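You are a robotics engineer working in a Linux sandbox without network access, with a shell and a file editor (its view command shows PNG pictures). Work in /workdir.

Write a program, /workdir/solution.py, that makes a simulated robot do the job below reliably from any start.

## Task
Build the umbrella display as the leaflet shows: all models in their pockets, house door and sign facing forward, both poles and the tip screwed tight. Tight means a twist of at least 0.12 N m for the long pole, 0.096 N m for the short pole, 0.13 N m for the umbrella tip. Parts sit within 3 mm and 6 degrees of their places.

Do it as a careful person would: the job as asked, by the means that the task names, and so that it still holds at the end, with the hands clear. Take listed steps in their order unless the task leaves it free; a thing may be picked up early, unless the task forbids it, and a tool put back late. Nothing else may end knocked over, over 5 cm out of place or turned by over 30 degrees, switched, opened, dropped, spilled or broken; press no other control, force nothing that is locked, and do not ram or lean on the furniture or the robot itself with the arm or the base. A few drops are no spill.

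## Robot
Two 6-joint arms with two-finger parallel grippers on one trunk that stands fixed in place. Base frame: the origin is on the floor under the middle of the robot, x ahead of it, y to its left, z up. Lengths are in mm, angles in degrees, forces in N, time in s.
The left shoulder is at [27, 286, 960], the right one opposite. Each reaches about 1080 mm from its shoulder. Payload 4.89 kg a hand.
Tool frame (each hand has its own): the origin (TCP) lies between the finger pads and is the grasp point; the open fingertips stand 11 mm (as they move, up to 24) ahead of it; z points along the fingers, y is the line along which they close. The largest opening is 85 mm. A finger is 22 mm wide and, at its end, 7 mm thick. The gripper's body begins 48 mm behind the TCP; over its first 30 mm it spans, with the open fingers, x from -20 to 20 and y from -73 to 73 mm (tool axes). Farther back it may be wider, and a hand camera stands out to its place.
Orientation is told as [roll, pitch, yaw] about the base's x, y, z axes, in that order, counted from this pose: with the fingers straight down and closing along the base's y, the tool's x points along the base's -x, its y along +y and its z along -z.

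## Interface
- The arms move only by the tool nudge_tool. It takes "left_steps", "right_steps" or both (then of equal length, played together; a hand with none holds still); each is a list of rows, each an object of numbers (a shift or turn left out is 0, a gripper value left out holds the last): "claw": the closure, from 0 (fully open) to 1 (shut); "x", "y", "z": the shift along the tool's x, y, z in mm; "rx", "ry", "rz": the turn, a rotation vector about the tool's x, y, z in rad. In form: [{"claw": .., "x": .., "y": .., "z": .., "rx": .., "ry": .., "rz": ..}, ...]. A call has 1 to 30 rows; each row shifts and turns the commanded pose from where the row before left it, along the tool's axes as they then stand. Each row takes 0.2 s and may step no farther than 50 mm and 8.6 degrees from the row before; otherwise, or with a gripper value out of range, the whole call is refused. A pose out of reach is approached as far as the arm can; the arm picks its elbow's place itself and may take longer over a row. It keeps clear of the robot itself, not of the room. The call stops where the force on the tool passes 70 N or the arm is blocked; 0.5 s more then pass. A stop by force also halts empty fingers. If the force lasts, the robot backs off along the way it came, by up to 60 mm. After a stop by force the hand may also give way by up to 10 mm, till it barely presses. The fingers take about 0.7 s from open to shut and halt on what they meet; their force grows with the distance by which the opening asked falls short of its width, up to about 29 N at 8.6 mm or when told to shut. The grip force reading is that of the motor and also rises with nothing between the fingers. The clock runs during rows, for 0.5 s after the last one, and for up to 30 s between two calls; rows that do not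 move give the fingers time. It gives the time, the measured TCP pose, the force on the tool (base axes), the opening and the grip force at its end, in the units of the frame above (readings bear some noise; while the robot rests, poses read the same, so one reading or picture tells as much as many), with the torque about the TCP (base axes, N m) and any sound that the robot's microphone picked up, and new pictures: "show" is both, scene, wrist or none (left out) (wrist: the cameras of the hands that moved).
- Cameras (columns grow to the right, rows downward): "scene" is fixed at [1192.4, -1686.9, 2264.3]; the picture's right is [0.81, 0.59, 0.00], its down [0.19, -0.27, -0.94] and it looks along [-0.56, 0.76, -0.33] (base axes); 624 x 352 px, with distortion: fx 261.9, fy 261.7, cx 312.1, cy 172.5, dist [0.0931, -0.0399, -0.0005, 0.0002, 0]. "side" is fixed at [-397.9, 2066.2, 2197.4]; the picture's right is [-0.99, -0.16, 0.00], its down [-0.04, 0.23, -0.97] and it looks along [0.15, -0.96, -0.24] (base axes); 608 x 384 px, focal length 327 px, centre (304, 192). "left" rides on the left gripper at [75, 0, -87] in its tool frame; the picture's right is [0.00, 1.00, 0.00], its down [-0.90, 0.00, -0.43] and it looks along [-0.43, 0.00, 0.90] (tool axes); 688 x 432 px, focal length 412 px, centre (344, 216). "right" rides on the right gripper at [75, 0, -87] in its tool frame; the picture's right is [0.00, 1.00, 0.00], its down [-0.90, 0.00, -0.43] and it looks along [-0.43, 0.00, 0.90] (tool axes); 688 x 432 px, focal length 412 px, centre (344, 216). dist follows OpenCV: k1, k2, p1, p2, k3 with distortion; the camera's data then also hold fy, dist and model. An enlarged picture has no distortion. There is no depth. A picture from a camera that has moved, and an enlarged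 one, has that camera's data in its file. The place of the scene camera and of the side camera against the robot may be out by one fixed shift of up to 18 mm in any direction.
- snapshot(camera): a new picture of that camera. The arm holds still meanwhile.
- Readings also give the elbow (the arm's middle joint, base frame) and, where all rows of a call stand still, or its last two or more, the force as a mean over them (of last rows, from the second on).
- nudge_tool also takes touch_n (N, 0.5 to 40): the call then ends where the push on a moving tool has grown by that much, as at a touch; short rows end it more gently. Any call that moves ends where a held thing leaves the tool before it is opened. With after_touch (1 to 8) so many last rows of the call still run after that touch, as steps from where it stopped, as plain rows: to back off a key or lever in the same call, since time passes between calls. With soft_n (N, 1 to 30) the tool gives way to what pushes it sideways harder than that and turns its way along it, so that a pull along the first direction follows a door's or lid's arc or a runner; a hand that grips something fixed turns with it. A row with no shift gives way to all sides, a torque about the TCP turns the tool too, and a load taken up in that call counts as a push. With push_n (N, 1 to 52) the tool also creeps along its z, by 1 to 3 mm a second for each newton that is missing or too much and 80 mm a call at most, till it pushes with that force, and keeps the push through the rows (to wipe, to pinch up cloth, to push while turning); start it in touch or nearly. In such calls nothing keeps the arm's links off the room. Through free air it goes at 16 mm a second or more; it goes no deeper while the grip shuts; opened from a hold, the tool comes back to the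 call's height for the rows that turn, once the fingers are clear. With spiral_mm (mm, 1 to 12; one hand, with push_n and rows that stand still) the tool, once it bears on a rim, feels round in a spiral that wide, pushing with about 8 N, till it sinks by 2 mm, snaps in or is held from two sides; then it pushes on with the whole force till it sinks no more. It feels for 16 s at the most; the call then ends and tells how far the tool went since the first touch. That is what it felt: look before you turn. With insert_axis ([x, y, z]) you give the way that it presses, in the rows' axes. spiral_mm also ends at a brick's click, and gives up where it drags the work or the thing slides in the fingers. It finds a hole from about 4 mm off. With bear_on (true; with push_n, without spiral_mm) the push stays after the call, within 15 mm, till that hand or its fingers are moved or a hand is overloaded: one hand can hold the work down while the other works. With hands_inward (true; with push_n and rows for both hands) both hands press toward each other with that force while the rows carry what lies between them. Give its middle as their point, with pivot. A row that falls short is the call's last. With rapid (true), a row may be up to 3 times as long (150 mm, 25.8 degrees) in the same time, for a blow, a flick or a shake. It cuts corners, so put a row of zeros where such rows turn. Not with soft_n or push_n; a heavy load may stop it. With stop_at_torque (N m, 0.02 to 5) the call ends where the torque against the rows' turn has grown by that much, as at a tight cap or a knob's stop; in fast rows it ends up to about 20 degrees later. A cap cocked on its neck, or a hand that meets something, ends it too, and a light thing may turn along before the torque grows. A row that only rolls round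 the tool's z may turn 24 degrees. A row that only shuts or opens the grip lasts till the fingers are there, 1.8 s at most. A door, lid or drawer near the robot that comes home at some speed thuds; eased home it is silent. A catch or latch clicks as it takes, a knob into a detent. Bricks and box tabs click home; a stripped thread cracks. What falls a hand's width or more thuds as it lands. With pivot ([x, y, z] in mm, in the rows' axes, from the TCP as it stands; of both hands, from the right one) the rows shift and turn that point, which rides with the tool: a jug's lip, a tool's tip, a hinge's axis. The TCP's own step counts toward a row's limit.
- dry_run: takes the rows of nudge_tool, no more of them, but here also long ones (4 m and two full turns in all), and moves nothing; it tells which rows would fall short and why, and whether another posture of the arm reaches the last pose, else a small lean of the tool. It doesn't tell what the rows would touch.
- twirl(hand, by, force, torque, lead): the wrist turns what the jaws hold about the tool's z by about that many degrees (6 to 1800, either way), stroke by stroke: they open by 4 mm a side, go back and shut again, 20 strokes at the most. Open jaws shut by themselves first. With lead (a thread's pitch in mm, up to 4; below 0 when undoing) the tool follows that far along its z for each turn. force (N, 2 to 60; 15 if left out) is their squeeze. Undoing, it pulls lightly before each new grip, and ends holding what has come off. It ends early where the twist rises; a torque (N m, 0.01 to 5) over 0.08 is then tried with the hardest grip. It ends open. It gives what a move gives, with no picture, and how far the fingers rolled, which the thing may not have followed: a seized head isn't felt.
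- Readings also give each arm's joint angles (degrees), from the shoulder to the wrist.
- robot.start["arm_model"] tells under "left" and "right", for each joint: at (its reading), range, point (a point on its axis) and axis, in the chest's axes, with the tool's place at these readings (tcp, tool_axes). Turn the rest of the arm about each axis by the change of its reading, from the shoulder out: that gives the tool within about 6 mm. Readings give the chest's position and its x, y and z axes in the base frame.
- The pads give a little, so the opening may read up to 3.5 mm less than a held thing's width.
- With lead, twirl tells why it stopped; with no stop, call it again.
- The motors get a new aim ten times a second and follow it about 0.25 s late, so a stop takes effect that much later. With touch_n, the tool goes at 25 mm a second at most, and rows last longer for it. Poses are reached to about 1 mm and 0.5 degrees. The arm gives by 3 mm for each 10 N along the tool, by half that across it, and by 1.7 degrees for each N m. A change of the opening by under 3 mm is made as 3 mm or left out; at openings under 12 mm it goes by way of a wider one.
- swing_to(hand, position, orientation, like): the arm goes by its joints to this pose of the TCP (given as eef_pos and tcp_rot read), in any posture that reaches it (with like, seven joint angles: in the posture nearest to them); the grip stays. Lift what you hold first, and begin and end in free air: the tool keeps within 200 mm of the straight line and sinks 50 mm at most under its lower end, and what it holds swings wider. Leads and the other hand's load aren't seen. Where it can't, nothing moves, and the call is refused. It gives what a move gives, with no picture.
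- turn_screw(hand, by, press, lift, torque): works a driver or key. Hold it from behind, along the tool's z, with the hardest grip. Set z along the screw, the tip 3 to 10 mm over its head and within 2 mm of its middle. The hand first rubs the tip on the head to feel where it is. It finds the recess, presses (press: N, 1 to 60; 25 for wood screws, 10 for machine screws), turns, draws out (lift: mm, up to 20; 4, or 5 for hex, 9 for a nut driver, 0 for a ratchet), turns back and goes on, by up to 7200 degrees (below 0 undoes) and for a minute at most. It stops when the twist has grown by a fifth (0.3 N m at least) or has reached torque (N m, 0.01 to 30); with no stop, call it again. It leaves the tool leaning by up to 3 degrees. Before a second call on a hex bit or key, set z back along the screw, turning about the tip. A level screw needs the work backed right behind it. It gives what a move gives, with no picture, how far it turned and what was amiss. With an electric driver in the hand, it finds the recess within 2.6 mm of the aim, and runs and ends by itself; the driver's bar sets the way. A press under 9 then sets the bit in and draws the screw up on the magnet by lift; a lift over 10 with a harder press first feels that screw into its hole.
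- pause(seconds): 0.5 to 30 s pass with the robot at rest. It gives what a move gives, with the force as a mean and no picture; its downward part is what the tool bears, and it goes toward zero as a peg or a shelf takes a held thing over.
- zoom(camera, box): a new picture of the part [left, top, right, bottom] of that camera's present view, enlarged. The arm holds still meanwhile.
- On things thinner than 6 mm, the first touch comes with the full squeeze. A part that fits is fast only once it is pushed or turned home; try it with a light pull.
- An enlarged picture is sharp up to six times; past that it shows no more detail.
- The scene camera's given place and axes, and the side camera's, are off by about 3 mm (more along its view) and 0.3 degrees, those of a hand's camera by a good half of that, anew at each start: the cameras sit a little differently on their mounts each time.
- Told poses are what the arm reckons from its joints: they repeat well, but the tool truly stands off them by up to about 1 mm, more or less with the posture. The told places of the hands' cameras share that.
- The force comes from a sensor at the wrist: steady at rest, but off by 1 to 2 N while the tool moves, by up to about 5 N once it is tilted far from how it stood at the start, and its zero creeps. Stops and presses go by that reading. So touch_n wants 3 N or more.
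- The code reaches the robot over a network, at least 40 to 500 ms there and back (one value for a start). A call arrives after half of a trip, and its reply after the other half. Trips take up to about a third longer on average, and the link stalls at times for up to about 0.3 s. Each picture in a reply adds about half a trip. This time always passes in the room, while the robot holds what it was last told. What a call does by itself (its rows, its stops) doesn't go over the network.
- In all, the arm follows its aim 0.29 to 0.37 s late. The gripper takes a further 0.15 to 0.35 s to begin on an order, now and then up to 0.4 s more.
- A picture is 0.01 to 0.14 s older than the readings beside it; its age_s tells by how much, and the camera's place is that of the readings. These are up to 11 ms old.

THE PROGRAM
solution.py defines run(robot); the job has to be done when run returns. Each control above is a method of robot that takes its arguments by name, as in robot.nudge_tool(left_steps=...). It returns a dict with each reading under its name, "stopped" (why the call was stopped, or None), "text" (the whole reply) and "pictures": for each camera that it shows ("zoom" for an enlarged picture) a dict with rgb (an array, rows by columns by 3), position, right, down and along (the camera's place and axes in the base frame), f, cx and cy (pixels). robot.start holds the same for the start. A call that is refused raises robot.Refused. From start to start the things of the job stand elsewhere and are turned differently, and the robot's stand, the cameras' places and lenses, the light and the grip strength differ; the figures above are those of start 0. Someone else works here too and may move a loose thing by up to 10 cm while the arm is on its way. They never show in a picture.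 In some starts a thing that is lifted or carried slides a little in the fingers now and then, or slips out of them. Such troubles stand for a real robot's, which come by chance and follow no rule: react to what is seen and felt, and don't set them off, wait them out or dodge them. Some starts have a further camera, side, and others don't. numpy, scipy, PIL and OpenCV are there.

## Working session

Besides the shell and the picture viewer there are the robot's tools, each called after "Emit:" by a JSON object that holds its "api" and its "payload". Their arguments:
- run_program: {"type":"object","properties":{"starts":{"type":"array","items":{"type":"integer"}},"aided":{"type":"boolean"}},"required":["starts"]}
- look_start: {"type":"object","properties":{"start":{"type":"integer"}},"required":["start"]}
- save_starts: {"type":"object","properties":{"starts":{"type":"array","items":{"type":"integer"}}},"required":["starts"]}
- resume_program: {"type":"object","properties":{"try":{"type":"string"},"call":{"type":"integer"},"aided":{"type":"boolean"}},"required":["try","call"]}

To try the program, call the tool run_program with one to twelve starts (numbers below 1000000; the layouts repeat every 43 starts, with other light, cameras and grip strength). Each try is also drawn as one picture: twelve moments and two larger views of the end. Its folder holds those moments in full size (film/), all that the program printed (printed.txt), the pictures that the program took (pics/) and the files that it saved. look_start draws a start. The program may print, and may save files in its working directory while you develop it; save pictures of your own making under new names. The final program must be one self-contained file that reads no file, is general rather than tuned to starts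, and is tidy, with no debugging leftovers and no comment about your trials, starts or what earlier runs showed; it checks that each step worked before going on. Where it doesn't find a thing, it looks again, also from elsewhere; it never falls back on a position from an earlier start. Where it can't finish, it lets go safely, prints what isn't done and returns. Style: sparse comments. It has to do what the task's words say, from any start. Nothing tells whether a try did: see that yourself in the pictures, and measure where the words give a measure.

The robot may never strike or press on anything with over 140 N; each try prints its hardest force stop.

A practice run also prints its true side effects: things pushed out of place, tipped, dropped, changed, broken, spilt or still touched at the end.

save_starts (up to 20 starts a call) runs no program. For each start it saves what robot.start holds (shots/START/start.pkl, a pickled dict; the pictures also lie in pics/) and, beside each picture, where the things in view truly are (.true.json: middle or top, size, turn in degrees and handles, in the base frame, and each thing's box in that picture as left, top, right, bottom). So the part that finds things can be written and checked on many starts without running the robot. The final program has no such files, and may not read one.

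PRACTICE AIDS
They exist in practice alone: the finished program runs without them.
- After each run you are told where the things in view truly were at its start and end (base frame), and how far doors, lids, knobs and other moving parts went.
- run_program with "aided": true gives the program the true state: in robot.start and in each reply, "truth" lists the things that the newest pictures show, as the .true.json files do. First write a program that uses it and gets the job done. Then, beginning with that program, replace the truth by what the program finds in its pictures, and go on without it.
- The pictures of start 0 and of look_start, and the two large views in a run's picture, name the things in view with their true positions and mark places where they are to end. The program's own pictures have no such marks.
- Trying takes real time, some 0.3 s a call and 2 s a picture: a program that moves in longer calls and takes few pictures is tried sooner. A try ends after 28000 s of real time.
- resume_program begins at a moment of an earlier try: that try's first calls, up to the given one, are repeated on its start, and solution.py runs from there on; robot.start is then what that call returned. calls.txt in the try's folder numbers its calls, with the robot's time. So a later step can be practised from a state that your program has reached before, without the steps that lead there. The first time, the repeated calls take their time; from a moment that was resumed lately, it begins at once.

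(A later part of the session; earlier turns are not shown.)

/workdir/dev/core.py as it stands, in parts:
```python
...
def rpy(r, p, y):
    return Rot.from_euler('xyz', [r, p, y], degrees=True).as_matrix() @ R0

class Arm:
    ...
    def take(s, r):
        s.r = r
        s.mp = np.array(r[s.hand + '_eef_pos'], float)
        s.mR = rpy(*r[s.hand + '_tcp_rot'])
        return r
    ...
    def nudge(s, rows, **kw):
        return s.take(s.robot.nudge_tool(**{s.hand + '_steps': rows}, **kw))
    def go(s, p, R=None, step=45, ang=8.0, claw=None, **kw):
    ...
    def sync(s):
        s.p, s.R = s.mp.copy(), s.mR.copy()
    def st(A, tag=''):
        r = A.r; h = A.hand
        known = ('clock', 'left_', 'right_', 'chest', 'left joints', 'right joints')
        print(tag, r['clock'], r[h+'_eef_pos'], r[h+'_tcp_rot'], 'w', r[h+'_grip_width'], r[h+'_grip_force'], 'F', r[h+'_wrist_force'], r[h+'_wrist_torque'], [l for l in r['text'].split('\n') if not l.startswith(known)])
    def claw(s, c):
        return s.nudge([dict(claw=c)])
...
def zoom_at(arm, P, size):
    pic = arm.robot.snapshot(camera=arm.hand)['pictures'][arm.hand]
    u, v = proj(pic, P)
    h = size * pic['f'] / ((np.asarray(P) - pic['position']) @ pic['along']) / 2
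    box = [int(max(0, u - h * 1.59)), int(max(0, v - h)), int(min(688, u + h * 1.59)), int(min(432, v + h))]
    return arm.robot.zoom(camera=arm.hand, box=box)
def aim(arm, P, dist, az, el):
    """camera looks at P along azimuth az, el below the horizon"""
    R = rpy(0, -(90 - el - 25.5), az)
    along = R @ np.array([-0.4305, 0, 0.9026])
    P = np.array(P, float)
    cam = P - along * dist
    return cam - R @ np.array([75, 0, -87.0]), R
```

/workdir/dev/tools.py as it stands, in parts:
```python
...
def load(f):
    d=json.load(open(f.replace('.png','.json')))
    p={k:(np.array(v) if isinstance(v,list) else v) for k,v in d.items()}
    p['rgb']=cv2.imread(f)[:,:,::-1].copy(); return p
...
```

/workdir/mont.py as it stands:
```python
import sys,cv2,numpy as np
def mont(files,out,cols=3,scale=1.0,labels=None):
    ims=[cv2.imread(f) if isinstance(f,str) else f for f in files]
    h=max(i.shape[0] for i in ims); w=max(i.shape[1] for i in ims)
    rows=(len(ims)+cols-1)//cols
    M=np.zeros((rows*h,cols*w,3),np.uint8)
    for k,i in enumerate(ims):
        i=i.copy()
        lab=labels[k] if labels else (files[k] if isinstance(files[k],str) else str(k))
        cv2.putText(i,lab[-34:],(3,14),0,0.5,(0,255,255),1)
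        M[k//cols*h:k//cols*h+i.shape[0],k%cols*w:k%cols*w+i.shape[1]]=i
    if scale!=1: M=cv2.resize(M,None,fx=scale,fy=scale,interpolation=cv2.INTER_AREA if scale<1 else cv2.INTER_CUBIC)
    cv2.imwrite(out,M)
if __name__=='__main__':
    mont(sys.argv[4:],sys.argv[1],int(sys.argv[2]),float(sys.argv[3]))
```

```bash
cd /workdir; cat runs/010*/printed.txt | sed "s/'//g; s/display //g; s/F \[[^]]*\] \[[^]]*\]//; s/\.0\b//g"
```

```text
0.16 185.5 [689.4, 54.6, 843.6] [-0.5, 0.1, -60.7] w 24.8 0  [fingers rolled: 0, strokes: 2, stopped: the twist at the wrist rose to the torque asked for]
     [(long pole, 147, [690, 54, 809]), (base, -90, [670, 54, 759])]
0.16 198.7 [689.2, 54.8, 843.6] [-0.3, 0.1, -62.1] w 24.8 0  [fingers rolled: 0, strokes: 2, stopped: the twist at the wrist rose to the torque asked for]
     [(long pole, 147, [690, 54, 809]), (base, -90, [670, 54, 759])]
0.16 211.5 [689.1, 54.9, 843.6] [-0.2, 0.2, -62.9] w 24.8 0.1  [fingers rolled: 0, strokes: 2, stopped: the twist at the wrist rose to the torque asked for]
     [(long pole, 146, [690, 54, 809]), (base, -90, [670, 54, 759])]
0.2 224.4 [689.1, 55, 843.7] [-0.1, 0.2, -64.6] w 24.8 0  [fingers rolled: 0, strokes: 2, stopped: the twist at the wrist rose to the torque asked for]
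     [(long pole, 145, [690, 54, 809]), (base, -90, [670, 54, 759])]
0.2 238 [689.1, 54.9, 843.7] [0, 0.2, -65.6] w 24.8 0  [fingers rolled: 0, strokes: 2, stopped: the twist at the wrist rose to the torque asked for]
     [(long pole, 143, [690, 54, 809]), (base, -90, [670, 54, 759])]
0.25 251.2 [689.1, 55, 843.7] [0, 0.2, -67.7] w 24.8 0  [fingers rolled: 0, strokes: 2, stopped: the twist at the wrist rose to the torque asked for]
     [(long pole, 142, [690, 54, 809]), (base, -90, [670, 54, 759])]
0.25 264.6 [689.1, 55.6, 844] [0, 0.2, -70.7] w 24.4 0  [fingers rolled: 0, strokes: 2, stopped: the twist at the wrist rose to the torque asked for]
     [(long pole, 147, [690, 54, 809]), (base, -90, [670, 54, 759])]
0.3 279 [689.4, 55.8, 844] [0.1, 0.3, -87.8] w 24.4 0.1  [fingers rolled: 0, strokes: 2, stopped: the twist at the wrist rose to the torque asked for]
     [(long pole, 145, [690, 54, 809]), (base, -90, [670, 54, 759])]
0.3 293.4 [689.4, 55.9, 844.2] [0.1, 0.3, -103.9] w 24.8 0  [fingers rolled: 0, strokes: 2, stopped: the twist at the wrist rose to the torque asked for]
     [(long pole, 142, [689, 54, 809]), (base, -90, [669, 54, 759])]
0.4 317.1 [689.3, 54.3, 844.2] [0.1, 0.3, -73.2] w 24.4 0  [fingers rolled: 90, strokes: 2]
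     [(long pole, 141, [689, 54, 809]), (base, -90, [669, 54, 759])]
0.4 334.4 [689.2, 54.1, 844.3] [0, 0.3, -102.7] w 24.8 0.1  [fingers rolled: 90, strokes: 2]
     [(long pole, 140, [689, 54, 809]), (base, -90, [669, 54, 759])]
0.6 358.3 [689.1, 54.5, 844.5] [0.2, -0.1, -72.2] w 24.4 0.1  [fingers rolled: 90, strokes: 2]
     [(long pole, 139, [689, 54, 809]), (base, -90, [669, 54, 759])]
1 373.8 [689.2, 54.3, 844.5] [-0.1, 0.2, -101.7] w 24.8 0  [fingers rolled: 90, strokes: 2]
     [(long pole, 138, [689, 54, 809]), (base, -90, [669, 54, 759])]
```

```bash
cd /workdir; cat > dev/p5.py <<'E'
def run(robot):
    L, A = Arm(robot, 'left'), Arm(robot, 'right')
    def yaws():
        return [t['yaw'] for t in robot.snapshot(camera='left')['truth'] if t['name'] in('long pole','display base')]
    def tw(by,t,force=30):
        A.take(robot.twirl(hand='right', by=by, force=force, torque=t, lead=math.copysign(1.25,by)))
        print(by,t,A.r['right_tcp_rot'][2],A.r['right_grip_width'],A.r.get('fingers rolled'),A.r.get('strokes'),(A.r['stopped'] or '')[:30], 'rose' in A.r['text'],yaws())
    for T in (0.16,0.22,0.28):
        tw(200,T); y0=yaws()[0]
        for t in (0.06,0.09,0.12,0.15,0.18,0.22,0.26):
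            tw(-20,t)
            if abs((yaws()[0]-y0+180)%360-180)>12: break
E
cat dev/core.py dev/p5.py > solution.py
```

```text
(no output)
```

Emit:
{"api": "resume_program", "payload": {"try": "008_start14", "call": 37, "aided": true}}

```text
start 14: the program ran to its end; ended at 332 s after 39 calls; force stops 0; side effects: none; picture: runs/011_start14/film.png
truly, at the start (base frame, mm): display house middle [570.0, -181.0, 763.0], turned 100.0 degrees; display boat middle [800.0, -111.0, 755.0], turned 3.0 degrees; display car middle [482.0, 39.0, 755.0], turned -69.0 degrees; display sign middle [509.0, 204.0, 760.0], turned 9.0 degrees; foot ring middle [661.0, -114.0, 745.0], turned -78.0 degrees; umbrella canopy middle [735.0, 286.0, 768.0], turned -11.0 degrees; long pole middle [738.0, -208.0, 789.0], turned -92.0 degrees; short pole middle [740.0, -156.0, 788.0], turned -92.0 degrees; umbrella tip middle [655.0, -207.0, 755.0], turned -43.0 degrees; pole board middle [740.0, -156.0, 753.0], turned -92.0 degrees; display base middle [670.0, 55.0, 759.0], turned -90.0 degrees
truly, at the end (base frame, mm): display house middle [570.0, -181.0, 763.0], turned 100.0 degrees; display boat middle [800.0, -111.0, 755.0], turned 3.0 degrees; display car middle [482.0, 39.0, 755.0], turned -69.0 degrees; display sign middle [509.0, 204.0, 760.0], turned 9.0 degrees; foot ring middle [690.0, 54.0, 765.0], turned -71.0 degrees; umbrella canopy middle [735.0, 286.0, 768.0], turned -11.0 degrees; long pole middle [690.0, 54.0, 810.0], turned 168.0 degrees; short pole middle [740.0, -156.0, 788.0], turned -92.0 degrees; umbrella tip middle [655.0, -207.0, 755.0], turned -43.0 degrees; display base middle [670.0, 54.0, 759.0], turned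 -90.0 degrees; pole board middle [740.0, -156.0, 753.0], turned -92.0 degrees; leaflet middle [949.0, 118.0, 873.0], turned -88.0 degrees; plug-in holder middle [660.0, 508.0, 750.0], turned -90.0 degrees; driving monitor middle [595.0, 530.0, 768.0], turned -90.0 degrees; driving monitor middle [660.0, 530.0, 768.0], turned -90.0 degrees; driving monitor middle [725.0, 530.0, 768.0], turned -90.0 degrees
200 0.16 -60.7 24.8 0.0 2 the twist at the wrist rose to True [147.0, -90.0]
-20 0.06 -60.8 24.4 0.0 2 the twist at the wrist rose to True [148.0, -90.0]
-20 0.09 -59.7 24.4 0.0 2 the twist at the wrist rose to True [150.0, -90.0]
-20 0.12 -39.9 24.4 -20.0 1  False [170.0, -90.0]
200 0.22 -66.7 24.8 17.0 2 the twist at the wrist rose to True [142.0, -90.0]
-20 0.06 -66.9 24.4 0.0 2 the twist at the wrist rose to True [144.0, -90.0]
-20 0.09 -66.4 24.4 0.0 2 the twist at the wrist rose to True [146.0, -90.0]
-20 0.12 -66.0 24.4 0.0 2 the twist at the wrist rose to True [147.0, -90.0]
-20 0.15 -45.9 24.4 -20.0 1  False [167.0, -90.0]
200 0.28 -81.7 24.4 18.0 2 the twist at the wrist rose to True [145.0, -90.0]
-20 0.06 -82.0 24.4 0.0 2 the twist at the wrist rose to True [146.0, -90.0]
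-20 0.09 -81.8 24.4 0.0 2 the twist at the wrist rose to True [148.0, -90.0]
-20 0.12 -62.0 24.4 -20.0 1  False [168.0, -90.0]
```

```bash
cd /workdir
cat > dev/p5.py <<'E'
def run(robot):
    L, A = Arm(robot, 'left'), Arm(robot, 'right')
    S = np.array([690., 54.4])
    def truth():
        print('   ', [(t['name'][-6:],t['yaw'],t['tilt'],t['centre']) for t in robot.snapshot(camera='scene')['truth'] if t['name'] in('long pole','display base','short pole','umbrella canopy','umbrella tip')])
    def watch(z=820,size=170): zoom_at(L,[690,55,z],size)
    def pick(A, P, z, w, R=rpy(0,0,0)):
        A.go([*P[:2], 980], R, claw=1-w/85); A.go([*P[:2], z+30], step=20); A.go([*P[:2], z], step=8); A.claw(1); A.st('grasp')
        A.go([*P[:2], z+30], step=8); A.st('lifted'); A.go([*P[:2], 1010], step=25)
    A.go([690,55,950])
    pick(A,[740,-156], 808, 40)
    A.go([*S, 1000]); A.go([*S, 915], step=20); watch(850,80)
    A.go([*S, 895], step=1, touch_n=4); A.st('down'); watch(850,80)
    for i in range(3):
        A.take(robot.twirl(hand='right', by=1800, force=15, torque=0.2, lead=1.25)); A.st('twirl'); truth()
        if 'rose' in A.r['text']: break
    for t in (0.22,0.22):
        A.take(robot.twirl(hand='right', by=60, force=15, torque=t, lead=1.25)); truth()
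    A.sync(); A.go([690,55,1020]); A.go([600,-250,1020], rpy(0,0,0))
    L.go(L.p+[0,0,120])
    pick(L,[735,286],810,45)
    p,R=aim(A,[690,55,900],330,70,10); A.go(p,R)
    L.go([*S,1010]); L.go([*S,970],step=15); zoom_at(A,[690,55,900],150)
    L.go([*S,910],step=2,touch_n=6); L.st('canopy down'); zoom_at(A,[690,55,900],150)
    L.claw(0.5); L.go([*S,1020],step=20); zoom_at(A,[690,55,910],50); truth()
    p,R=aim(L,[690,55,915],330,-70,10); L.go(p,R)
    R=rpy(0,-45,0); z=R[:,2]
    P=np.array([655,-207,740+9.5])-z*24.3+[4,0,0]
    pick(A,P,P[2],40,R)
    off=P-[655,-207,740]
    A.go([*(S+off[:2]),1010]); A.go([*(S+off[:2]),925+off[2]],step=15); watch(920,60)
    A.go([*(S+off[:2]),905+off[2]],step=1,touch_n=4); A.st('tip down'); print(A.mp-off); watch(920,60)
    A.claw(0.6); watch(920,60); A.go(A.p-z*60+[0,0,30],step=10); truth()
E
cat dev/core.py dev/p5.py > solution.py
```

```text
(no output)
```

Emit:
{"api": "resume_program", "payload": {"try": "008_start14", "call": 37, "aided": true}}

```text
start 14: the program ran to its end; ended at 401 s after 63 calls; force stops 0; side effects: none; picture: runs/012_start14/film.png
truly, at the start (base frame, mm): display house middle [570.0, -181.0, 763.0], turned 100.0 degrees; display boat middle [800.0, -111.0, 755.0], turned 3.0 degrees; display car middle [482.0, 39.0, 755.0], turned -69.0 degrees; display sign middle [509.0, 204.0, 760.0], turned 9.0 degrees; foot ring middle [661.0, -114.0, 745.0], turned -78.0 degrees; umbrella canopy middle [735.0, 286.0, 768.0], turned -11.0 degrees; long pole middle [738.0, -208.0, 789.0], turned -92.0 degrees; short pole middle [740.0, -156.0, 788.0], turned -92.0 degrees; umbrella tip middle [655.0, -207.0, 755.0], turned -43.0 degrees; pole board middle [740.0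, -156.0, 753.0], turned -92.0 degrees; display base middle [670.0, 55.0, 759.0], turned -90.0 degrees
truly, at the end (base frame, mm): display house middle [570.0, -181.0, 763.0], turned 100.0 degrees; display boat middle [800.0, -111.0, 755.0], turned 3.0 degrees; display car middle [482.0, 39.0, 755.0], turned -69.0 degrees; display sign middle [509.0, 204.0, 760.0], turned 9.0 degrees; foot ring middle [690.0, 54.0, 765.0], turned -71.0 degrees; umbrella canopy middle [690.0, 54.0, 880.0], turned -11.0 degrees; long pole middle [690.0, 54.0, 809.0], turned 143.0 degrees; short pole middle [690.0, 54.0, 879.0], turned -93.0 degrees; umbrella tip middle [764.0, 67.0, 748.0], turned 171.0 degrees; display base middle [670.0, 54.0, 759.0], turned -90.0 degrees; plug-in holder middle [660.0, 508.0, 750.0], turned -90.0 degrees; driving monitor middle [595.0, 530.0, 768.0], turned -90.0 degrees; driving monitor middle [660.0, 530.0, 768.0], turned -90.0 degrees; pole board middle [740.0, -156.0, 753.0], turned -92.0 degrees; driving monitor middle [725.0, 530.0, 768.0], turned -90.0 degrees; leaflet middle [950.0, 118.0, 873.0], turned -88.0 degrees
sked for']
    [('canopy', -11.0, 0, [735.0, 286.0, 768.0]), ('g pole', 143.0, 0, [690.0, 54.0, 809.0]), ('t pole', -95.0, 0, [690.0, 54.0, 879.0]), ('la tip', -43.0, 0, [655.0, -207.0, 755.0]), ('y base', -90.0, 0, [670.0, 54.0, 759.0])]
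    [('canopy', -11.0, 0, [735.0, 286.0, 768.0]), ('g pole', 143.0, 0, [690.0, 54.0, 809.0]), ('t pole', -95.0, 0, [690.0, 54.0, 879.0]), ('la tip', -43.0, 0, [655.0, -207.0, 755.0]), ('y base', -90.0, 0, [670.0, 54.0, 759.0])]
    [('canopy', -11.0, 0, [735.0, 286.0, 768.0]), ('g pole', 143.0, 0, [690.0, 54.0, 809.0]), ('t pole', -93.0, 0, [690.0, 54.0, 879.0]), ('la tip', -43.0, 0, [655.0, -207.0, 755.0]), ('y base', -90.0, 0, [670.0, 54.0, 759.0])]
grasp 349.2 [734.6, 286.4, 809.8] [-0.2, -0.1, -0.2] w 25.6 35.0 F [0.1, 0.0, 0.3] [0.0, -0.05, 0.03] []
lifted 350.9 [734.7, 286.0, 839.6] [-0.2, -0.1, -0.2] w 25.6 34.8 F [-0.2, 0.0, -1.3] [-0.01, -0.02, 0.0] []
STOP stopped in row 20 (left hand): the force on the tool changed by as much as was asked; the commanded pose now lies on the row's line, as far along as the tool got
canopy down 365.3 [690.1, 54.5, 938.1] [-0.2, -0.1, -0.2] w 25.6 35.2 F [0.3, -0.3, -1.3] [0.04, 0.03, 0.0] ["stopped in row 20 (left hand): the force on the tool changed by as much as was asked; the commanded pose now lies on the row's line, as far along as the tool got"]
    [('canopy', -12.0, 0, [690.0, 54.0, 880.0]), ('g pole', 143.0, 0, [690.0, 54.0, 809.0]), ('t pole', -93.0, 0, [690.0, 54.0, 879.0]), ('la tip', -43.0, 0, [655.0, -207.0, 755.0]), ('y base', -90.0, 0, [670.0, 54.0, 759.0])]
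grasp 382.7 [639.9, -207.4, 766.5] [0.4, -44.6, -0.4] w 18.0 34.5 F [-0.4, -2.1, 3.4] [0.3, 0.35, 0.22] []
lifted 384.4 [639.5, -207.7, 795.7] [0.3, -44.5, -0.4] w 18.0 34.5 F [0.0, -1.7, 2.7] [0.26, 0.33, 0.17] []
STOP stopped in row 13 (right hand): the force on the tool changed by as much as was asked; the commanded pose now lies on the row's line, as far along as the tool got
tip down 394.9 [677.1, 54.0, 943.5] [0.4, -44.6, -0.4] w 18.0 35.0 F [0.2, -2.3, 3.9] [0.33, 0.37, 0.23] ["stopped in row 13 (right hand): the force on the tool changed by as much as was asked; the commanded pose now lies on the row's line, as far along as the tool got"]
[690.28269478  54.         916.81730522]
    [('canopy', -11.0, 0, [690.0, 54.0, 880.0]), ('g pole', 143.0, 0, [690.0, 54.0, 809.0]), ('t pole', -93.0, 0, [690.0, 54.0, 879.0]), ('la tip', 171.0, 109, [764.0, 67.0, 748.0]), ('y base', -90.0, 0, [670.0, 54.0, 759.0])]
```

```bash
cd /workdir; cat runs/012*/printed.txt | sed "s/'//g; s/display //g; s/\.0\b//g" | cut -c1-220 | grep -v STOP; python3 - <<'E'
import cv2,glob
from mont import mont
fs=sorted(glob.glob('runs/012_start14/pics/*zoom.png'))
mont([cv2.imread(f)[::-1,::-1] for f in fs[-8:]],'/tmp/m.png',4,0.65)
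E
```

```text
grasp 182.4 [740.1, -155.8, 808.4] [0, 0.1, 0] w 15.9 34.5 F [-0.1, -0.3, 0.5] [0.09, -0.02, 0] []
lifted 184.1 [740.2, -155.7, 838.4] [0, 0.2, 0] w 15.9 34.5 F [0.5, -0.1, 0.1] [0.04, 0.09, -0.01] []
down 194.5 [690.5, 54.5, 903.2] [0, 0.1, 0] w 15.9 34.8 F [-0.5, -1.6, 0.3] [0.15, -0.02, 0.03] ["stopped in row 13 (right hand): the force on the tool changed by as much as was asked; the commanded pose now lies on the 
twirl 259.5 [690.1, 54.4, 901.2] [-0.8, 0.5, -120] w 24.4 0 F [-0.5, 0.3, -0.1] [-0.01, -0.06, 0.01] [fingers rolled: 1020, strokes: 7]
    [(canopy, -11, 0, [735, 286, 768]), (g pole, 147, 0, [690, 54, 809]), (t pole, -33, 0, [690, 54, 880]), (la tip, -43, 0, [655, -207, 755]), (y base, -90, 0, [670, 54, 759])]
twirl 307.3 [690, 54.2, 901.3] [1.1, 0.4, 40.9] w 24.8 0 F [-0.5, -0.6, -0.3] [0.12, -0.09, 0.03] [fingers rolled: 410, strokes: 5, stopped: the twist at the wrist rose to the torque asked for]
    [(canopy, -11, 0, [735, 286, 768]), (g pole, 143, 0, [690, 54, 809]), (t pole, -95, 0, [690, 54, 879]), (la tip, -43, 0, [655, -207, 755]), (y base, -90, 0, [670, 54, 759])]
    [(canopy, -11, 0, [735, 286, 768]), (g pole, 143, 0, [690, 54, 809]), (t pole, -95, 0, [690, 54, 879]), (la tip, -43, 0, [655, -207, 755]), (y base, -90, 0, [670, 54, 759])]
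    [(canopy, -11, 0, [735, 286, 768]), (g pole, 143, 0, [690, 54, 809]), (t pole, -93, 0, [690, 54, 879]), (la tip, -43, 0, [655, -207, 755]), (y base, -90, 0, [670, 54, 759])]
grasp 349.2 [734.6, 286.4, 809.8] [-0.2, -0.1, -0.2] w 25.6 35 F [0.1, 0, 0.3] [0, -0.05, 0.03] []
lifted 350.9 [734.7, 286, 839.6] [-0.2, -0.1, -0.2] w 25.6 34.8 F [-0.2, 0, -1.3] [-0.01, -0.02, 0] []
canopy down 365.3 [690.1, 54.5, 938.1] [-0.2, -0.1, -0.2] w 25.6 35.2 F [0.3, -0.3, -1.3] [0.04, 0.03, 0] ["stopped in row 20 (left hand): the force on the tool changed by as much as was asked; the commanded pose now lie
    [(canopy, -12, 0, [690, 54, 880]), (g pole, 143, 0, [690, 54, 809]), (t pole, -93, 0, [690, 54, 879]), (la tip, -43, 0, [655, -207, 755]), (y base, -90, 0, [670, 54, 759])]
grasp 382.7 [639.9, -207.4, 766.5] [0.4, -44.6, -0.4] w 18 34.5 F [-0.4, -2.1, 3.4] [0.3, 0.35, 0.22] []
lifted 384.4 [639.5, -207.7, 795.7] [0.3, -44.5, -0.4] w 18 34.5 F [0, -1.7, 2.7] [0.26, 0.33, 0.17] []
tip down 394.9 [677.1, 54, 943.5] [0.4, -44.6, -0.4] w 18 35 F [0.2, -2.3, 3.9] [0.33, 0.37, 0.23] ["stopped in row 13 (right hand): the force on the tool changed by as much as was asked; the commanded pose now lies on t
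[690.28269478  54.         916.81730522]
    [(canopy, -11, 0, [690, 54, 880]), (g pole, 143, 0, [690, 54, 809]), (t pole, -93, 0, [690, 54, 879]), (la tip, 171, 109, [764, 67, 748]), (y base, -90, 0, [670, 54, 759])]
```

View /tmp/m.png

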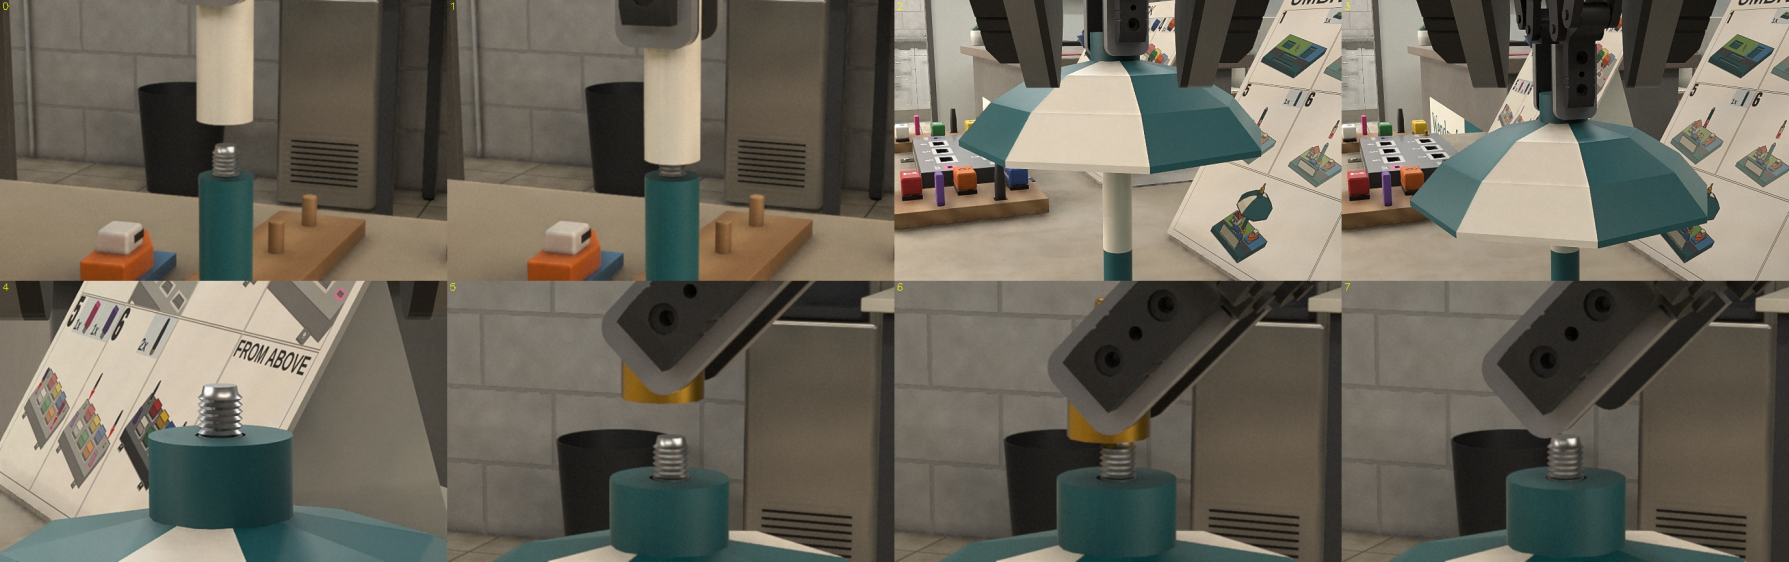

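```bash
cd /workdir; tail -14 runs/012_start14/calls.txt | tr '\n' ';'; cat > dev/p5.py <<'E'
def run(robot):
    L, A = Arm(robot, 'left'), Arm(robot, 'right')
    def truth():
        print('   ', [(t['name'][-6:],t['yaw'],t['tilt'],t['centre']) for t in robot.snapshot(camera='left')['truth'] if t['name'] in('long pole','short pole','umbrella canopy','umbrella tip')])
    def watch(z=820,size=170): zoom_at(L,[690,55,z],size)
    A.st()
    ax=[float(v) for v in A.mR.T@[0,0,-1]]
    A.nudge([{}]*3, push_n=8, spiral_mm=3, insert_axis=ax); A.st('spiral'); watch(920,50); truth()
    A.sync(); z=A.R[:,2]
    A.claw(0.6); watch(920,50); truth(); A.go(A.p-z*60+[0,0,30],step=10); truth(); watch(920,50)
    A.go([690,54.3,1000],rpy(0,0,0)); A.go([690,54.3,940.5],step=8); watch(920,50); A.claw(1); A.st('grip'); watch(920,50)
    for i in range(3):
        A.take(robot.twirl(hand='right', by=1800, force=15, torque=0.21, lead=1.25)); A.st('twirl'); truth(); watch(920,50)
        if 'rose' in A.r['text']: break
    for t in (0.21,0.21,0.21,0.25,0.3,0.4):
        A.take(robot.twirl(hand='right', by=60, force=15, torque=t, lead=1.25)); A.st(t); truth()
E
cat dev/core.py dev/p5.py > solution.py
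```

```text
87 384.4 s nudge_tool;88 387.1 s nudge_tool;89 389.3 s nudge_tool;90 391.0 s nudge_tool;91 391.2 s snapshot;92 391.6 s zoom;93 394.9 s nudge_tool;94 395.3 s snapshot;95 395.6 s zoom;96 397.4 s nudge_tool;97 397.7 s snapshot;98 398.0 s zoom;99 400.8 s nudge_tool;100 401.1 s snapshot;
```

Emit:
{"api": "resume_program", "payload": {"try": "012_start14", "call": 95, "aided": true}}

```text
start 14: the program ran to its end; ended at 623 s after 39 calls; force stops 0; side effects: none; picture: runs/013_start14/film.png
truly, at the start (base frame, mm): display house middle [570.0, -181.0, 763.0], turned 100.0 degrees; display boat middle [800.0, -111.0, 755.0], turned 3.0 degrees; display car middle [482.0, 39.0, 755.0], turned -69.0 degrees; display sign middle [509.0, 204.0, 760.0], turned 9.0 degrees; foot ring middle [661.0, -114.0, 745.0], turned -78.0 degrees; umbrella canopy middle [735.0, 286.0, 768.0], turned -11.0 degrees; long pole middle [738.0, -208.0, 789.0], turned -92.0 degrees; short pole middle [740.0, -156.0, 788.0], turned -92.0 degrees; umbrella tip middle [655.0, -207.0, 755.0], turned -43.0 degrees; pole board middle [740.0, -156.0, 753.0], turned -92.0 degrees; display base middle [670.0, 55.0, 759.0], turned -90.0 degrees
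truly, at the end (base frame, mm): display house middle [570.0, -181.0, 763.0], turned 100.0 degrees; display boat middle [800.0, -111.0, 755.0], turned 3.0 degrees; display car middle [482.0, 39.0, 755.0], turned -69.0 degrees; display sign middle [509.0, 204.0, 760.0], turned 9.0 degrees; foot ring middle [690.0, 54.0, 765.0], turned -72.0 degrees; umbrella canopy middle [690.0, 54.0, 880.0], turned -21.0 degrees; long pole middle [690.0, 54.0, 809.0], turned 137.0 degrees; umbrella tip middle [690.0, 54.0, 923.0], turned -69.0 degrees; display base middle [670.0, 54.0, 759.0], turned -90.0 degrees; leaflet middle [949.0, 118.0, 873.0], turned -88.0 degrees; pole board middle [740.0, -156.0, 753.0], turned -92.0 degrees; plug-in holder middle [660.0, 508.0, 750.0], turned -90.0 degrees; driving monitor middle [595.0, 530.0, 768.0], turned -90.0 degrees; driving monitor middle [660.0, 530.0, 768.0], turned -90.0 degrees; driving monitor middle [725.0, 530.0, 768.0], turned -90.0 degrees
rs rolled: 1020.0', 'strokes: 7']
    [('canopy', -12.0, 0, [690.0, 54.0, 880.0]), ('g pole', 143.0, 0, [690.0, 54.0, 809.0]), ('t pole', -93.0, 0, [690.0, 54.0, 879.0]), ('la tip', 17.0, 0, [690.0, 54.0, 924.0])]
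twirl 543.8 [690.0, 54.6, 936.7] [-0.5, 0.2, 4.5] w 27.2 0.0 F [0.5, -0.4, 0.7] [0.09, 0.08, -0.01] ['fingers rolled: 431.0', 'strokes: 6', 'stopped: the twist at the wrist rose to the torque asked for']
    [('canopy', -17.0, 0, [690.0, 54.0, 880.0]), ('g pole', 141.0, 0, [690.0, 54.0, 809.0]), ('t pole', -98.0, 0, [690.0, 54.0, 879.0]), ('la tip', -62.0, 0, [690.0, 54.0, 923.0])]
0.21 557.7 [689.9, 54.6, 936.8] [-0.4, 0.2, 2.8] w 26.4 0.0 F [0.1, 0.3, 0.2] [-0.01, 0.01, -0.01] ['fingers rolled: 0.0', 'strokes: 2', 'stopped: the twist at the wrist rose to the torque asked for']
    [('canopy', -18.0, 0, [690.0, 54.0, 880.0]), ('g pole', 140.0, 0, [690.0, 54.0, 809.0]), ('la tip', -63.0, 0, [690.0, 54.0, 923.0])]
0.21 570.7 [689.8, 54.5, 936.9] [-0.3, 0.2, 0.8] w 26.4 0.0 F [0.0, 0.0, 1.2] [0.03, 0.01, 0.01] ['fingers rolled: 0.0', 'strokes: 2', 'stopped: the twist at the wrist rose to the torque asked for']
    [('canopy', -18.0, 0, [690.0, 54.0, 880.0]), ('g pole', 140.0, 0, [690.0, 54.0, 809.0]), ('la tip', -64.0, 0, [690.0, 54.0, 923.0])]
0.21 583.3 [689.7, 54.6, 936.9] [-0.4, 0.2, -0.5] w 26.4 0.0 F [0.1, 0.3, 0.4] [-0.02, 0.03, -0.03] ['fingers rolled: 0.0', 'strokes: 2', 'stopped: the twist at the wrist rose to the torque asked for']
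    [('canopy', -18.0, 0, [690.0, 54.0, 880.0]), ('g pole', 140.0, 0, [690.0, 54.0, 809.0]), ('la tip', -65.0, 0, [690.0, 54.0, 923.0])]
0.25 596.6 [689.6, 54.6, 937.0] [-0.3, 0.2, -2.3] w 26.4 0.0 F [0.4, -0.2, 1.1] [0.08, 0.07, 0.01] ['fingers rolled: 0.0', 'strokes: 2', 'stopped: the twist at the wrist rose to the torque asked for']
    [('canopy', -19.0, 0, [690.0, 54.0, 880.0]), ('g pole', 140.0, 0, [690.0, 54.0, 809.0]), ('la tip', -65.0, 0, [690.0, 54.0, 923.0])]
0.3 614.6 [690.2, 54.3, 936.8] [-0.4, 0.1, -33.1] w 26.8 0.0 F [0.1, -0.1, 0.1] [0.04, 0.01, 0.0] ['fingers rolled: 60.0', 'strokes: 2']
    [('canopy', -20.0, 0, [690.0, 54.0, 880.0]), ('g pole', 138.0, 0, [690.0, 54.0, 809.0]), ('la tip', -68.0, 0, [690.0, 54.0, 923.0])]
0.4 622.6 [689.8, 54.3, 936.7] [-0.4, -0.1, -93.4] w 27.2 0.0 F [0.4, -0.1, 0.3] [0.04, 0.07, 0.02] ['fingers rolled: 60.0', 'strokes: 1']
    [('canopy', -21.0, 0, [690.0, 54.0, 880.0]), ('g pole', 137.0, 0, [690.0, 54.0, 809.0]), ('la tip', -69.0, 0, [690.0, 54.0, 923.0])]
```

```bash
cd /workdir; cat runs/013*/printed.txt | sed "s/'//g; s/display //g; s/\.0\b//g" | cut -c1-420 | grep -v STOP | head -14; python3 - <<'E'
import cv2,glob
from mont import mont
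fs=sorted(glob.glob('runs/013_start14/pics/*zoom.png'))
mont([cv2.imread(f)[::-1,::-1] for f in fs[-8:]],'/tmp/m.png',4,0.5)
E
```

```text
 395.6 [677.1, 54.2, 943.4] [0.4, -44.6, -0.4] w 18 34.7 F [-0.1, -2.2, 3.3] [0.31, 0.35, 0.23] [5.76 times; it has an f, cx and cy of its own]
spiral 406.9 [674.6, 55, 939] [0.3, -45.2, -0.8] w 18 35 F [-2.7, -3.1, 4.2] [0.35, 0.26, 0.17] [the right tool went since the first touch: [-2.3, 0.6, -4.3], stopped in row 3 (right hand): it sank and bears again, or is held from two sides; the commanded pose is now the measured one]
    [(canopy, -12, 0, [690, 55, 880]), (g pole, 143, 0, [690, 54, 809]), (t pole, -93, 0, [690, 54, 879]), (la tip, -43, 0, [690, 54, 928])]
    [(canopy, -12, 0, [690, 54, 880]), (g pole, 143, 0, [690, 54, 809]), (t pole, -93, 0, [690, 54, 879]), (la tip, -43, 0, [690, 54, 928])]
    [(canopy, -12, 0, [690, 54, 880]), (g pole, 143, 0, [690, 54, 809]), (t pole, -93, 0, [690, 54, 879]), (la tip, -43, 0, [690, 54, 928])]
grip 421.5 [691.1, 54.6, 941.1] [0, -0.1, 0.4] w 18 35.3 F [-0.1, -0.4, 0.3] [0.09, -0.01, 0.02] []
twirl 486.7 [689.7, 54.2, 937.8] [-0.1, -0.8, -119.5] w 28.1 0.1 F [0.4, 0.3, 0.2] [0.02, 0.07, 0.01] [fingers rolled: 1020, strokes: 7]
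    [(canopy, -12, 0, [690, 54, 880]), (g pole, 143, 0, [690, 54, 809]), (t pole, -93, 0, [690, 54, 879]), (la tip, 17, 0, [690, 54, 924])]
twirl 543.8 [690, 54.6, 936.7] [-0.5, 0.2, 4.5] w 27.2 0 F [0.5, -0.4, 0.7] [0.09, 0.08, -0.01] [fingers rolled: 431, strokes: 6, stopped: the twist at the wrist rose to the torque asked for]
    [(canopy, -17, 0, [690, 54, 880]), (g pole, 141, 0, [690, 54, 809]), (t pole, -98, 0, [690, 54, 879]), (la tip, -62, 0, [690, 54, 923])]
0.21 557.7 [689.9, 54.6, 936.8] [-0.4, 0.2, 2.8] w 26.4 0 F [0.1, 0.3, 0.2] [-0.01, 0.01, -0.01] [fingers rolled: 0, strokes: 2, stopped: the twist at the wrist rose to the torque asked for]
    [(canopy, -18, 0, [690, 54, 880]), (g pole, 140, 0, [690, 54, 809]), (la tip, -63, 0, [690, 54, 923])]
0.21 570.7 [689.8, 54.5, 936.9] [-0.3, 0.2, 0.8] w 26.4 0 F [0, 0, 1.2] [0.03, 0.01, 0.01] [fingers rolled: 0, strokes: 2, stopped: the twist at the wrist rose to the torque asked for]
    [(canopy, -18, 0, [690, 54, 880]), (g pole, 140, 0, [690, 54, 809]), (la tip, -64, 0, [690, 54, 923])]
```

View /tmp/m.png

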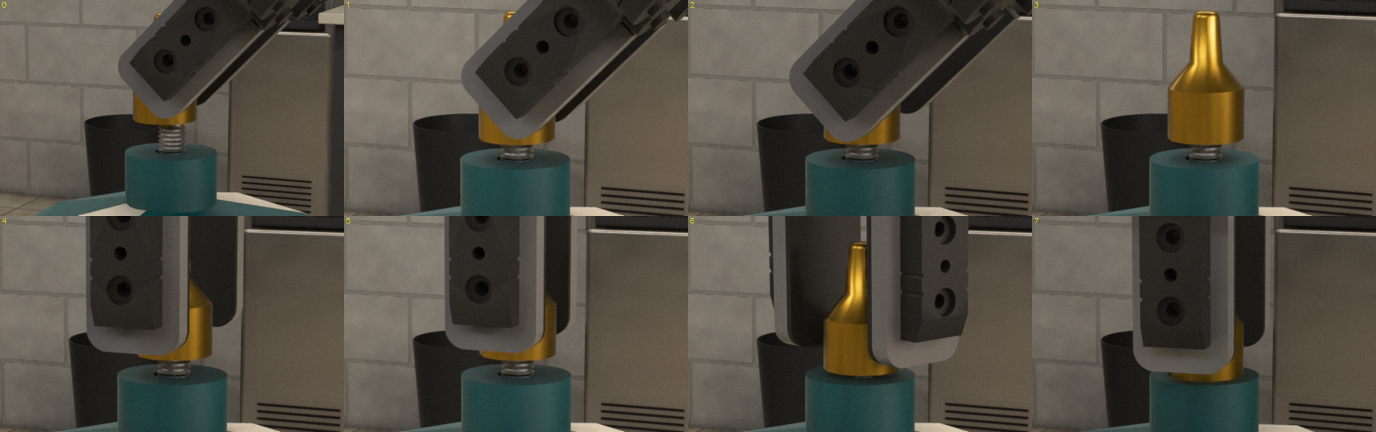

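```bash
cd /workdir
mkdir -p src; cat > src/a_head.py <<'E'
"""Builds the umbrella display. The left hand assembles; the right hand fetches what lies out of its reach."""
import math
from itertools import product

import cv2
import numpy as np
from scipy.spatial import ConvexHull, cKDTree
from scipy.spatial.transform import Rotation

UP = np.array([0.0, 0.0, 1.0])


class Trouble(Exception):
    """A step did not work and has to be tried afresh."""


# ---------------------------------------------------------------- poses

def pose(p=(0, 0, 0), rot=None):
    T = np.eye(4)
    T[:3, 3] = p
    if rot is not None:
        T[:3, :3] = rot
    return T


def shift(x=0.0, y=0.0, z=0.0):
    return pose((x, y, z))


def turn(axis, degrees):
    c, s = math.cos(math.radians(degrees)), math.sin(math.radians(degrees))
    i, j = {'x': (1, 2), 'y': (2, 0), 'z': (0, 1)}[axis]
    T = np.eye(4)
    T[i, i], T[i, j], T[j, i], T[j, j] = c, -s, s, c
    return T


def twist(v):
    return pose(v[:3], Rotation.from_rotvec(v[3:]).as_matrix())


def untwist(T):
    return np.r_[T[:3, 3], Rotation.from_matrix(T[:3, :3]).as_rotvec()]


def inv(T):
    return pose(-T[:3, :3].T @ T[:3, 3], T[:3, :3].T)


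def apply(T, points):
    return np.asarray(points, float) @ T[:3, :3].T + T[:3, 3]


def norm(v):
    return np.linalg.norm(v, axis=-1)


def angle(A, B):
    return math.degrees(math.acos(np.clip(((A[:3, :3] * B[:3, :3]).sum() - 1) / 2, -1, 1)))


def gap(A, B):
    return float(norm(A[:3, 3] - B[:3, 3]))


def heading(T):
    return math.degrees(math.atan2(T[1, 0], T[0, 0]))


def between(A, B, step, swing=7.5):
    """Poses on the straight way from A (left out) to B."""
    v = untwist(inv(A) @ B)
    n = max(1, math.ceil(max(norm(v[:3]) / step, math.degrees(norm(v[3:])) / swing)))
    return [A @ twist(v * i / n) for i in range(1, n + 1)]


DOWN = turn('y', 180)
E
cat > src/d_arm.py <<'E'


# ---------------------------------------------------------------- arms

UPPER_ARM, FOREARM, SIDE_STEP, WRIST_LINK, HAND_LENGTH = 425.0, 392.2, 133.5, 100.0, 242.0


class Arm:
    def __init__(self, robot, hand):
        self.robot, self.hand = robot, hand
        self.side = 1 if hand == 'left' else -1
        self.root = np.add(robot.start['chest position'], robot.start['arm_model'][hand]['point'][0])
        self.read(robot.start)
        self.aim = self.at.copy()
        self.lens_fix = np.eye(4)
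        self.load = None

    def read(self, reply):
        self.reply = reply
        rot = Rotation.from_euler('xyz', reply[self.hand + '_tcp_rot'], degrees=True).as_matrix()
        self.at = pose(reply[self.hand + '_eef_pos'], rot) @ DOWN
        self.width = reply[self.hand + '_grip_width']
        self.force = np.array(reply[self.hand + '_wrist_force'], float)
        return reply

    def joints(self, T):
        """Azimuth, shoulder, elbow, wrist pitch, wrist lean and roll for a tool pose; None out of reach."""
        z = T[:3, 2]
        w = T[:3, 3] - HAND_LENGTH * z - self.root
        radius = math.hypot(w[0], w[1])
        if radius < 230:
            return None
        azimuth = math.atan2(w[1], w[0]) + self.side * math.asin(SIDE_STEP / radius)
        out = np.array([math.cos(azimuth), math.sin(azimuth), 0])
        lean = math.asin(np.clip(z[1] * out[0] - z[0] * out[1], -1, 1))
        pitch = math.atan2(-z @ out, -z[2])
        link = out * math.cos(pitch) - UP * math.sin(pitch)
        w = w - WRIST_LINK * link
        far, high = w @ out, w[2]
        c = (far ** 2 + high ** 2 - UPPER_ARM ** 2 - FOREARM ** 2) / (2 * UPPER_ARM * FOREARM)
        if not -0.8 < c < 0.95 or abs(lean) > 1.1 or not -1.75 < pitch < 1.1:
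            return None
        elbow = math.acos(c)
        shoulder = math.atan2(far, high) - math.atan2(FOREARM * math.sin(elbow), UPPER_ARM + FOREARM * c)
        roll = math.atan2(-T[:3, 1] @ link, -T[:3, 0] @ link)
        return np.array([azimuth, shoulder, elbow, pitch, lean, roll])

    def tool(self, q):
        azimuth, shoulder, elbow, pitch, lean, roll = np.degrees(q)
        T = pose(self.root) @ turn('z', azimuth) @ turn('y', shoulder) @ shift(z=UPPER_ARM) @ turn('y', elbow)
        T = T @ shift(0, -self.side * SIDE_STEP, FOREARM) @ turn('y', pitch - shoulder - elbow)
        return T @ shift(WRIST_LINK) @ turn('x', lean) @ turn('z', roll) @ DOWN @ shift(z=HAND_LENGTH)

    def reaches(self, T, roll_limit=165):
        q = self.joints(T)
        return q is not None and abs(math.degrees(q[5])) < roll_limit

    def arc(self, A, B, step):
        """Poses on the way from A to B by the joints, which never winds the wrist past its stop."""
        qa, qb = self.joints(A), self.joints(B)
        if qa is None or qb is None:
            return None
        probe = [self.tool(qa + (qb - qa) * i / 6) for i in range(7)]
        n = max(1, *(math.ceil(6.3 * max(gap(a, b) / step, angle(a, b) / 7.5)) for a, b in zip(probe, probe[1:])))
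        return [self.tool(qa + (qb - qa) * i / n) for i in range(1, n)] + [B]

    def nudge(self, rows, **options):
        return self.read(self.robot.nudge_tool(**{self.hand + '_steps': rows}, **options))

    def follow(self, way, rest=1, **options):
        """Runs through the poses; returns why it was stopped, or None."""
        poses = []
        for T in way:
            poses += between(poses[-1] if poses else self.aim, T, 48, 8.4)
        poses += [poses[-1]] * rest
        for i in range(0, len(poses), 30):
            rows = []
            for T in poses[i:i + 30]:
                rows.append(dict(zip(('x', 'y', 'z', 'rx', 'ry', 'rz'), map(float, untwist(inv(self.aim) @ T)))))
                self.aim = T
            stopped = self.nudge(rows, **options)['stopped']
            if stopped or gap(self.at, self.aim) > 4 or angle(self.at, self.aim) > 2.5:
                self.aim = self.at.copy()
                return stopped or 'fell short'
        return None

    def line(self, T, step=25, **options):
        return self.follow(between(self.aim, T, step), **options)

    def grip(self, width):
        self.nudge([{'claw': float(np.clip(1 - width / 85, 0, 1))}])
E
cat > dev/collect.py <<'E'

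import pickle
def run(robot):
    L, R = Arm(robot, 'left'), Arm(robot, 'right')
    T = {t['name']: t for t in robot.start['truth']}
    data = []
    def snap(A, tag):
        r = A.read(robot.snapshot(camera=A.hand))
        for t in r.get('truth', []): T[t['name']] = t
        data.append(dict(tag=tag, hand=A.hand, pic=r['pictures'][A.hand], tool=A.at, width=A.width, q=r[A.hand + '_joint angles']))
        return data[-1]['pic']
    def go(A, P):
        way = A.arc(A.aim, P, 45)
        if way is None: print('unreachable', P[:3, 3]); return False
        s = A.follow(way)
        if s: print('STOP', s, P[:3, 3])
        return True
    for x in (420, 610, 790):
        for A, y in ((L, 280), (R, -100)):
            go(A, shift(x, y, 1075) @ DOWN); snap(A, 'survey')
    park = {L: shift(450, 560, 1050) @ DOWN, R: shift(450, -520, 1050) @ DOWN}
    go(R, park[R])
    B = np.array(T['display base']['centre'])
    for yaw, tilt in ((-80, 0), (0, 0), (80, 0), (150, 0), (0, 30), (-70, 25)):
        if go(L, pose(B) @ turn('z', yaw) @ turn('y', -tilt) @ DOWN @ shift(-15, 0, -175)): snap(L, 'base')
    cam = {}
    rng = np.random.default_rng(int(B[0] + T['display car']['centre'][0]))
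    for A in (L, R):
        for name in ('display house', 'display boat', 'display car', 'display sign', 'foot ring', 'long pole', 'short pole', 'umbrella canopy', 'umbrella tip'):
            if name not in T: print('missing', name); continue
            P = np.array(T[name]['centre'])
            if (P[1] > -20) != (A is L): continue
            n = 0
            for yaw, tilt in ((rng.uniform(-150, 150), 0), (rng.uniform(-50, 50), 20), (0, 30)):
                V = pose(P) @ turn('z', yaw) @ turn('y', -tilt) @ DOWN @ shift(0, 0, -110 - 50 * ('canopy' in name))
                if n < 2 and A.reaches(V):
                    go(A, V); n += 1
                    h = int(T[name]['size'][0] and max(T[name]['size']) * 1.2 + 22)
                    h = min(h, 215)
                    z = robot.zoom(camera=A.hand, box=[int(344 - h * 1.59), 210 - h if h < 210 else 0, int(344 + h * 1.59), 210 + h])
                    A.read(z) if A.hand + '_eef_pos' in z else None
                    data.append(dict(tag=name, hand=A.hand, pic=z['pictures']['zoom'], tool=A.at, width=A.width))
        go(A, park[A])
    pickle.dump(dict(data=data, truth=T, start={k: v for k, v in robot.start.items() if k != 'pictures'}), open('data.pkl', 'wb'))
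E
cat src/a_head.py src/d_arm.py dev/collect.py > solution.py; python3 - <<'E'
import pickle,numpy as np
exec(open('/workdir/solution.py').read())
class Rb: pass
for s in (0,5):
    r=Rb(); r.start=pickle.load(open(f'/workdir/shots/{s}/start.pkl','rb'))
    for h in('left','right'):
        A=Arm(r,h); q=A.joints(A.at); print(np.degrees(q).round(1), r.start[h+'_joint angles'], gap(A.tool(q),A.at), angle(A.tool(q),A.at))
        T=shift(600,100*A.side,900)@turn('z',50)@turn('y',-30)@DOWN; q=A.joints(T); print(gap(A.tool(q),T), angle(A.tool(q),T))
A=Arm(r,'left'); print(np.degrees(A.joints(shift(695.4, 41.6, 901.3)@turn('z',40.4)@turn('y',-19.8)@DOWN)), [26.2, 37.4, 0.0, 80.5, 126.3, 108.0, 65.2])
E
```

```text
[-1.390e+01  8.000e+00  1.038e+02 -1.000e-01  1.000e-01  1.380e+01] [13.8, 8.0, 0.0, 103.8, 111.8, 90.1, 13.7] 1.1368683772161603e-13 1.2074182697257333e-06
2.5460839292419616e-13 0.0
[-12.6  16.8  85.7  -0.    0.   12.6] [-12.6, 16.9, 0.0, 85.6, 102.5, 90.0, -12.6] 1.2710574864626038e-13 0.0
1.1457157353758233e-13 0.0
[ -9.6   1.1 102.2  -0.    0.    9.6] [9.5, 1.1, 0.0, 102.2, 103.2, 90.0, 9.5] 1.1368683772161603e-13 0.0
1.7112135109858138e-13 0.0
[ 12.6  14.7  96.6  -0.    0.1 -12.6] [12.6, 14.7, 0.0, 96.6, 111.3, 89.9, 12.6] 2.5421149729252077e-13 0.0
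1.4210854715202004e-14 0.0
[-26.25872666  37.47432975  80.24353177  -8.11809475  18.12047115
  65.36208189] [26.2, 37.4, 0.0, 80.5, 126.3, 108.0, 65.2]
```

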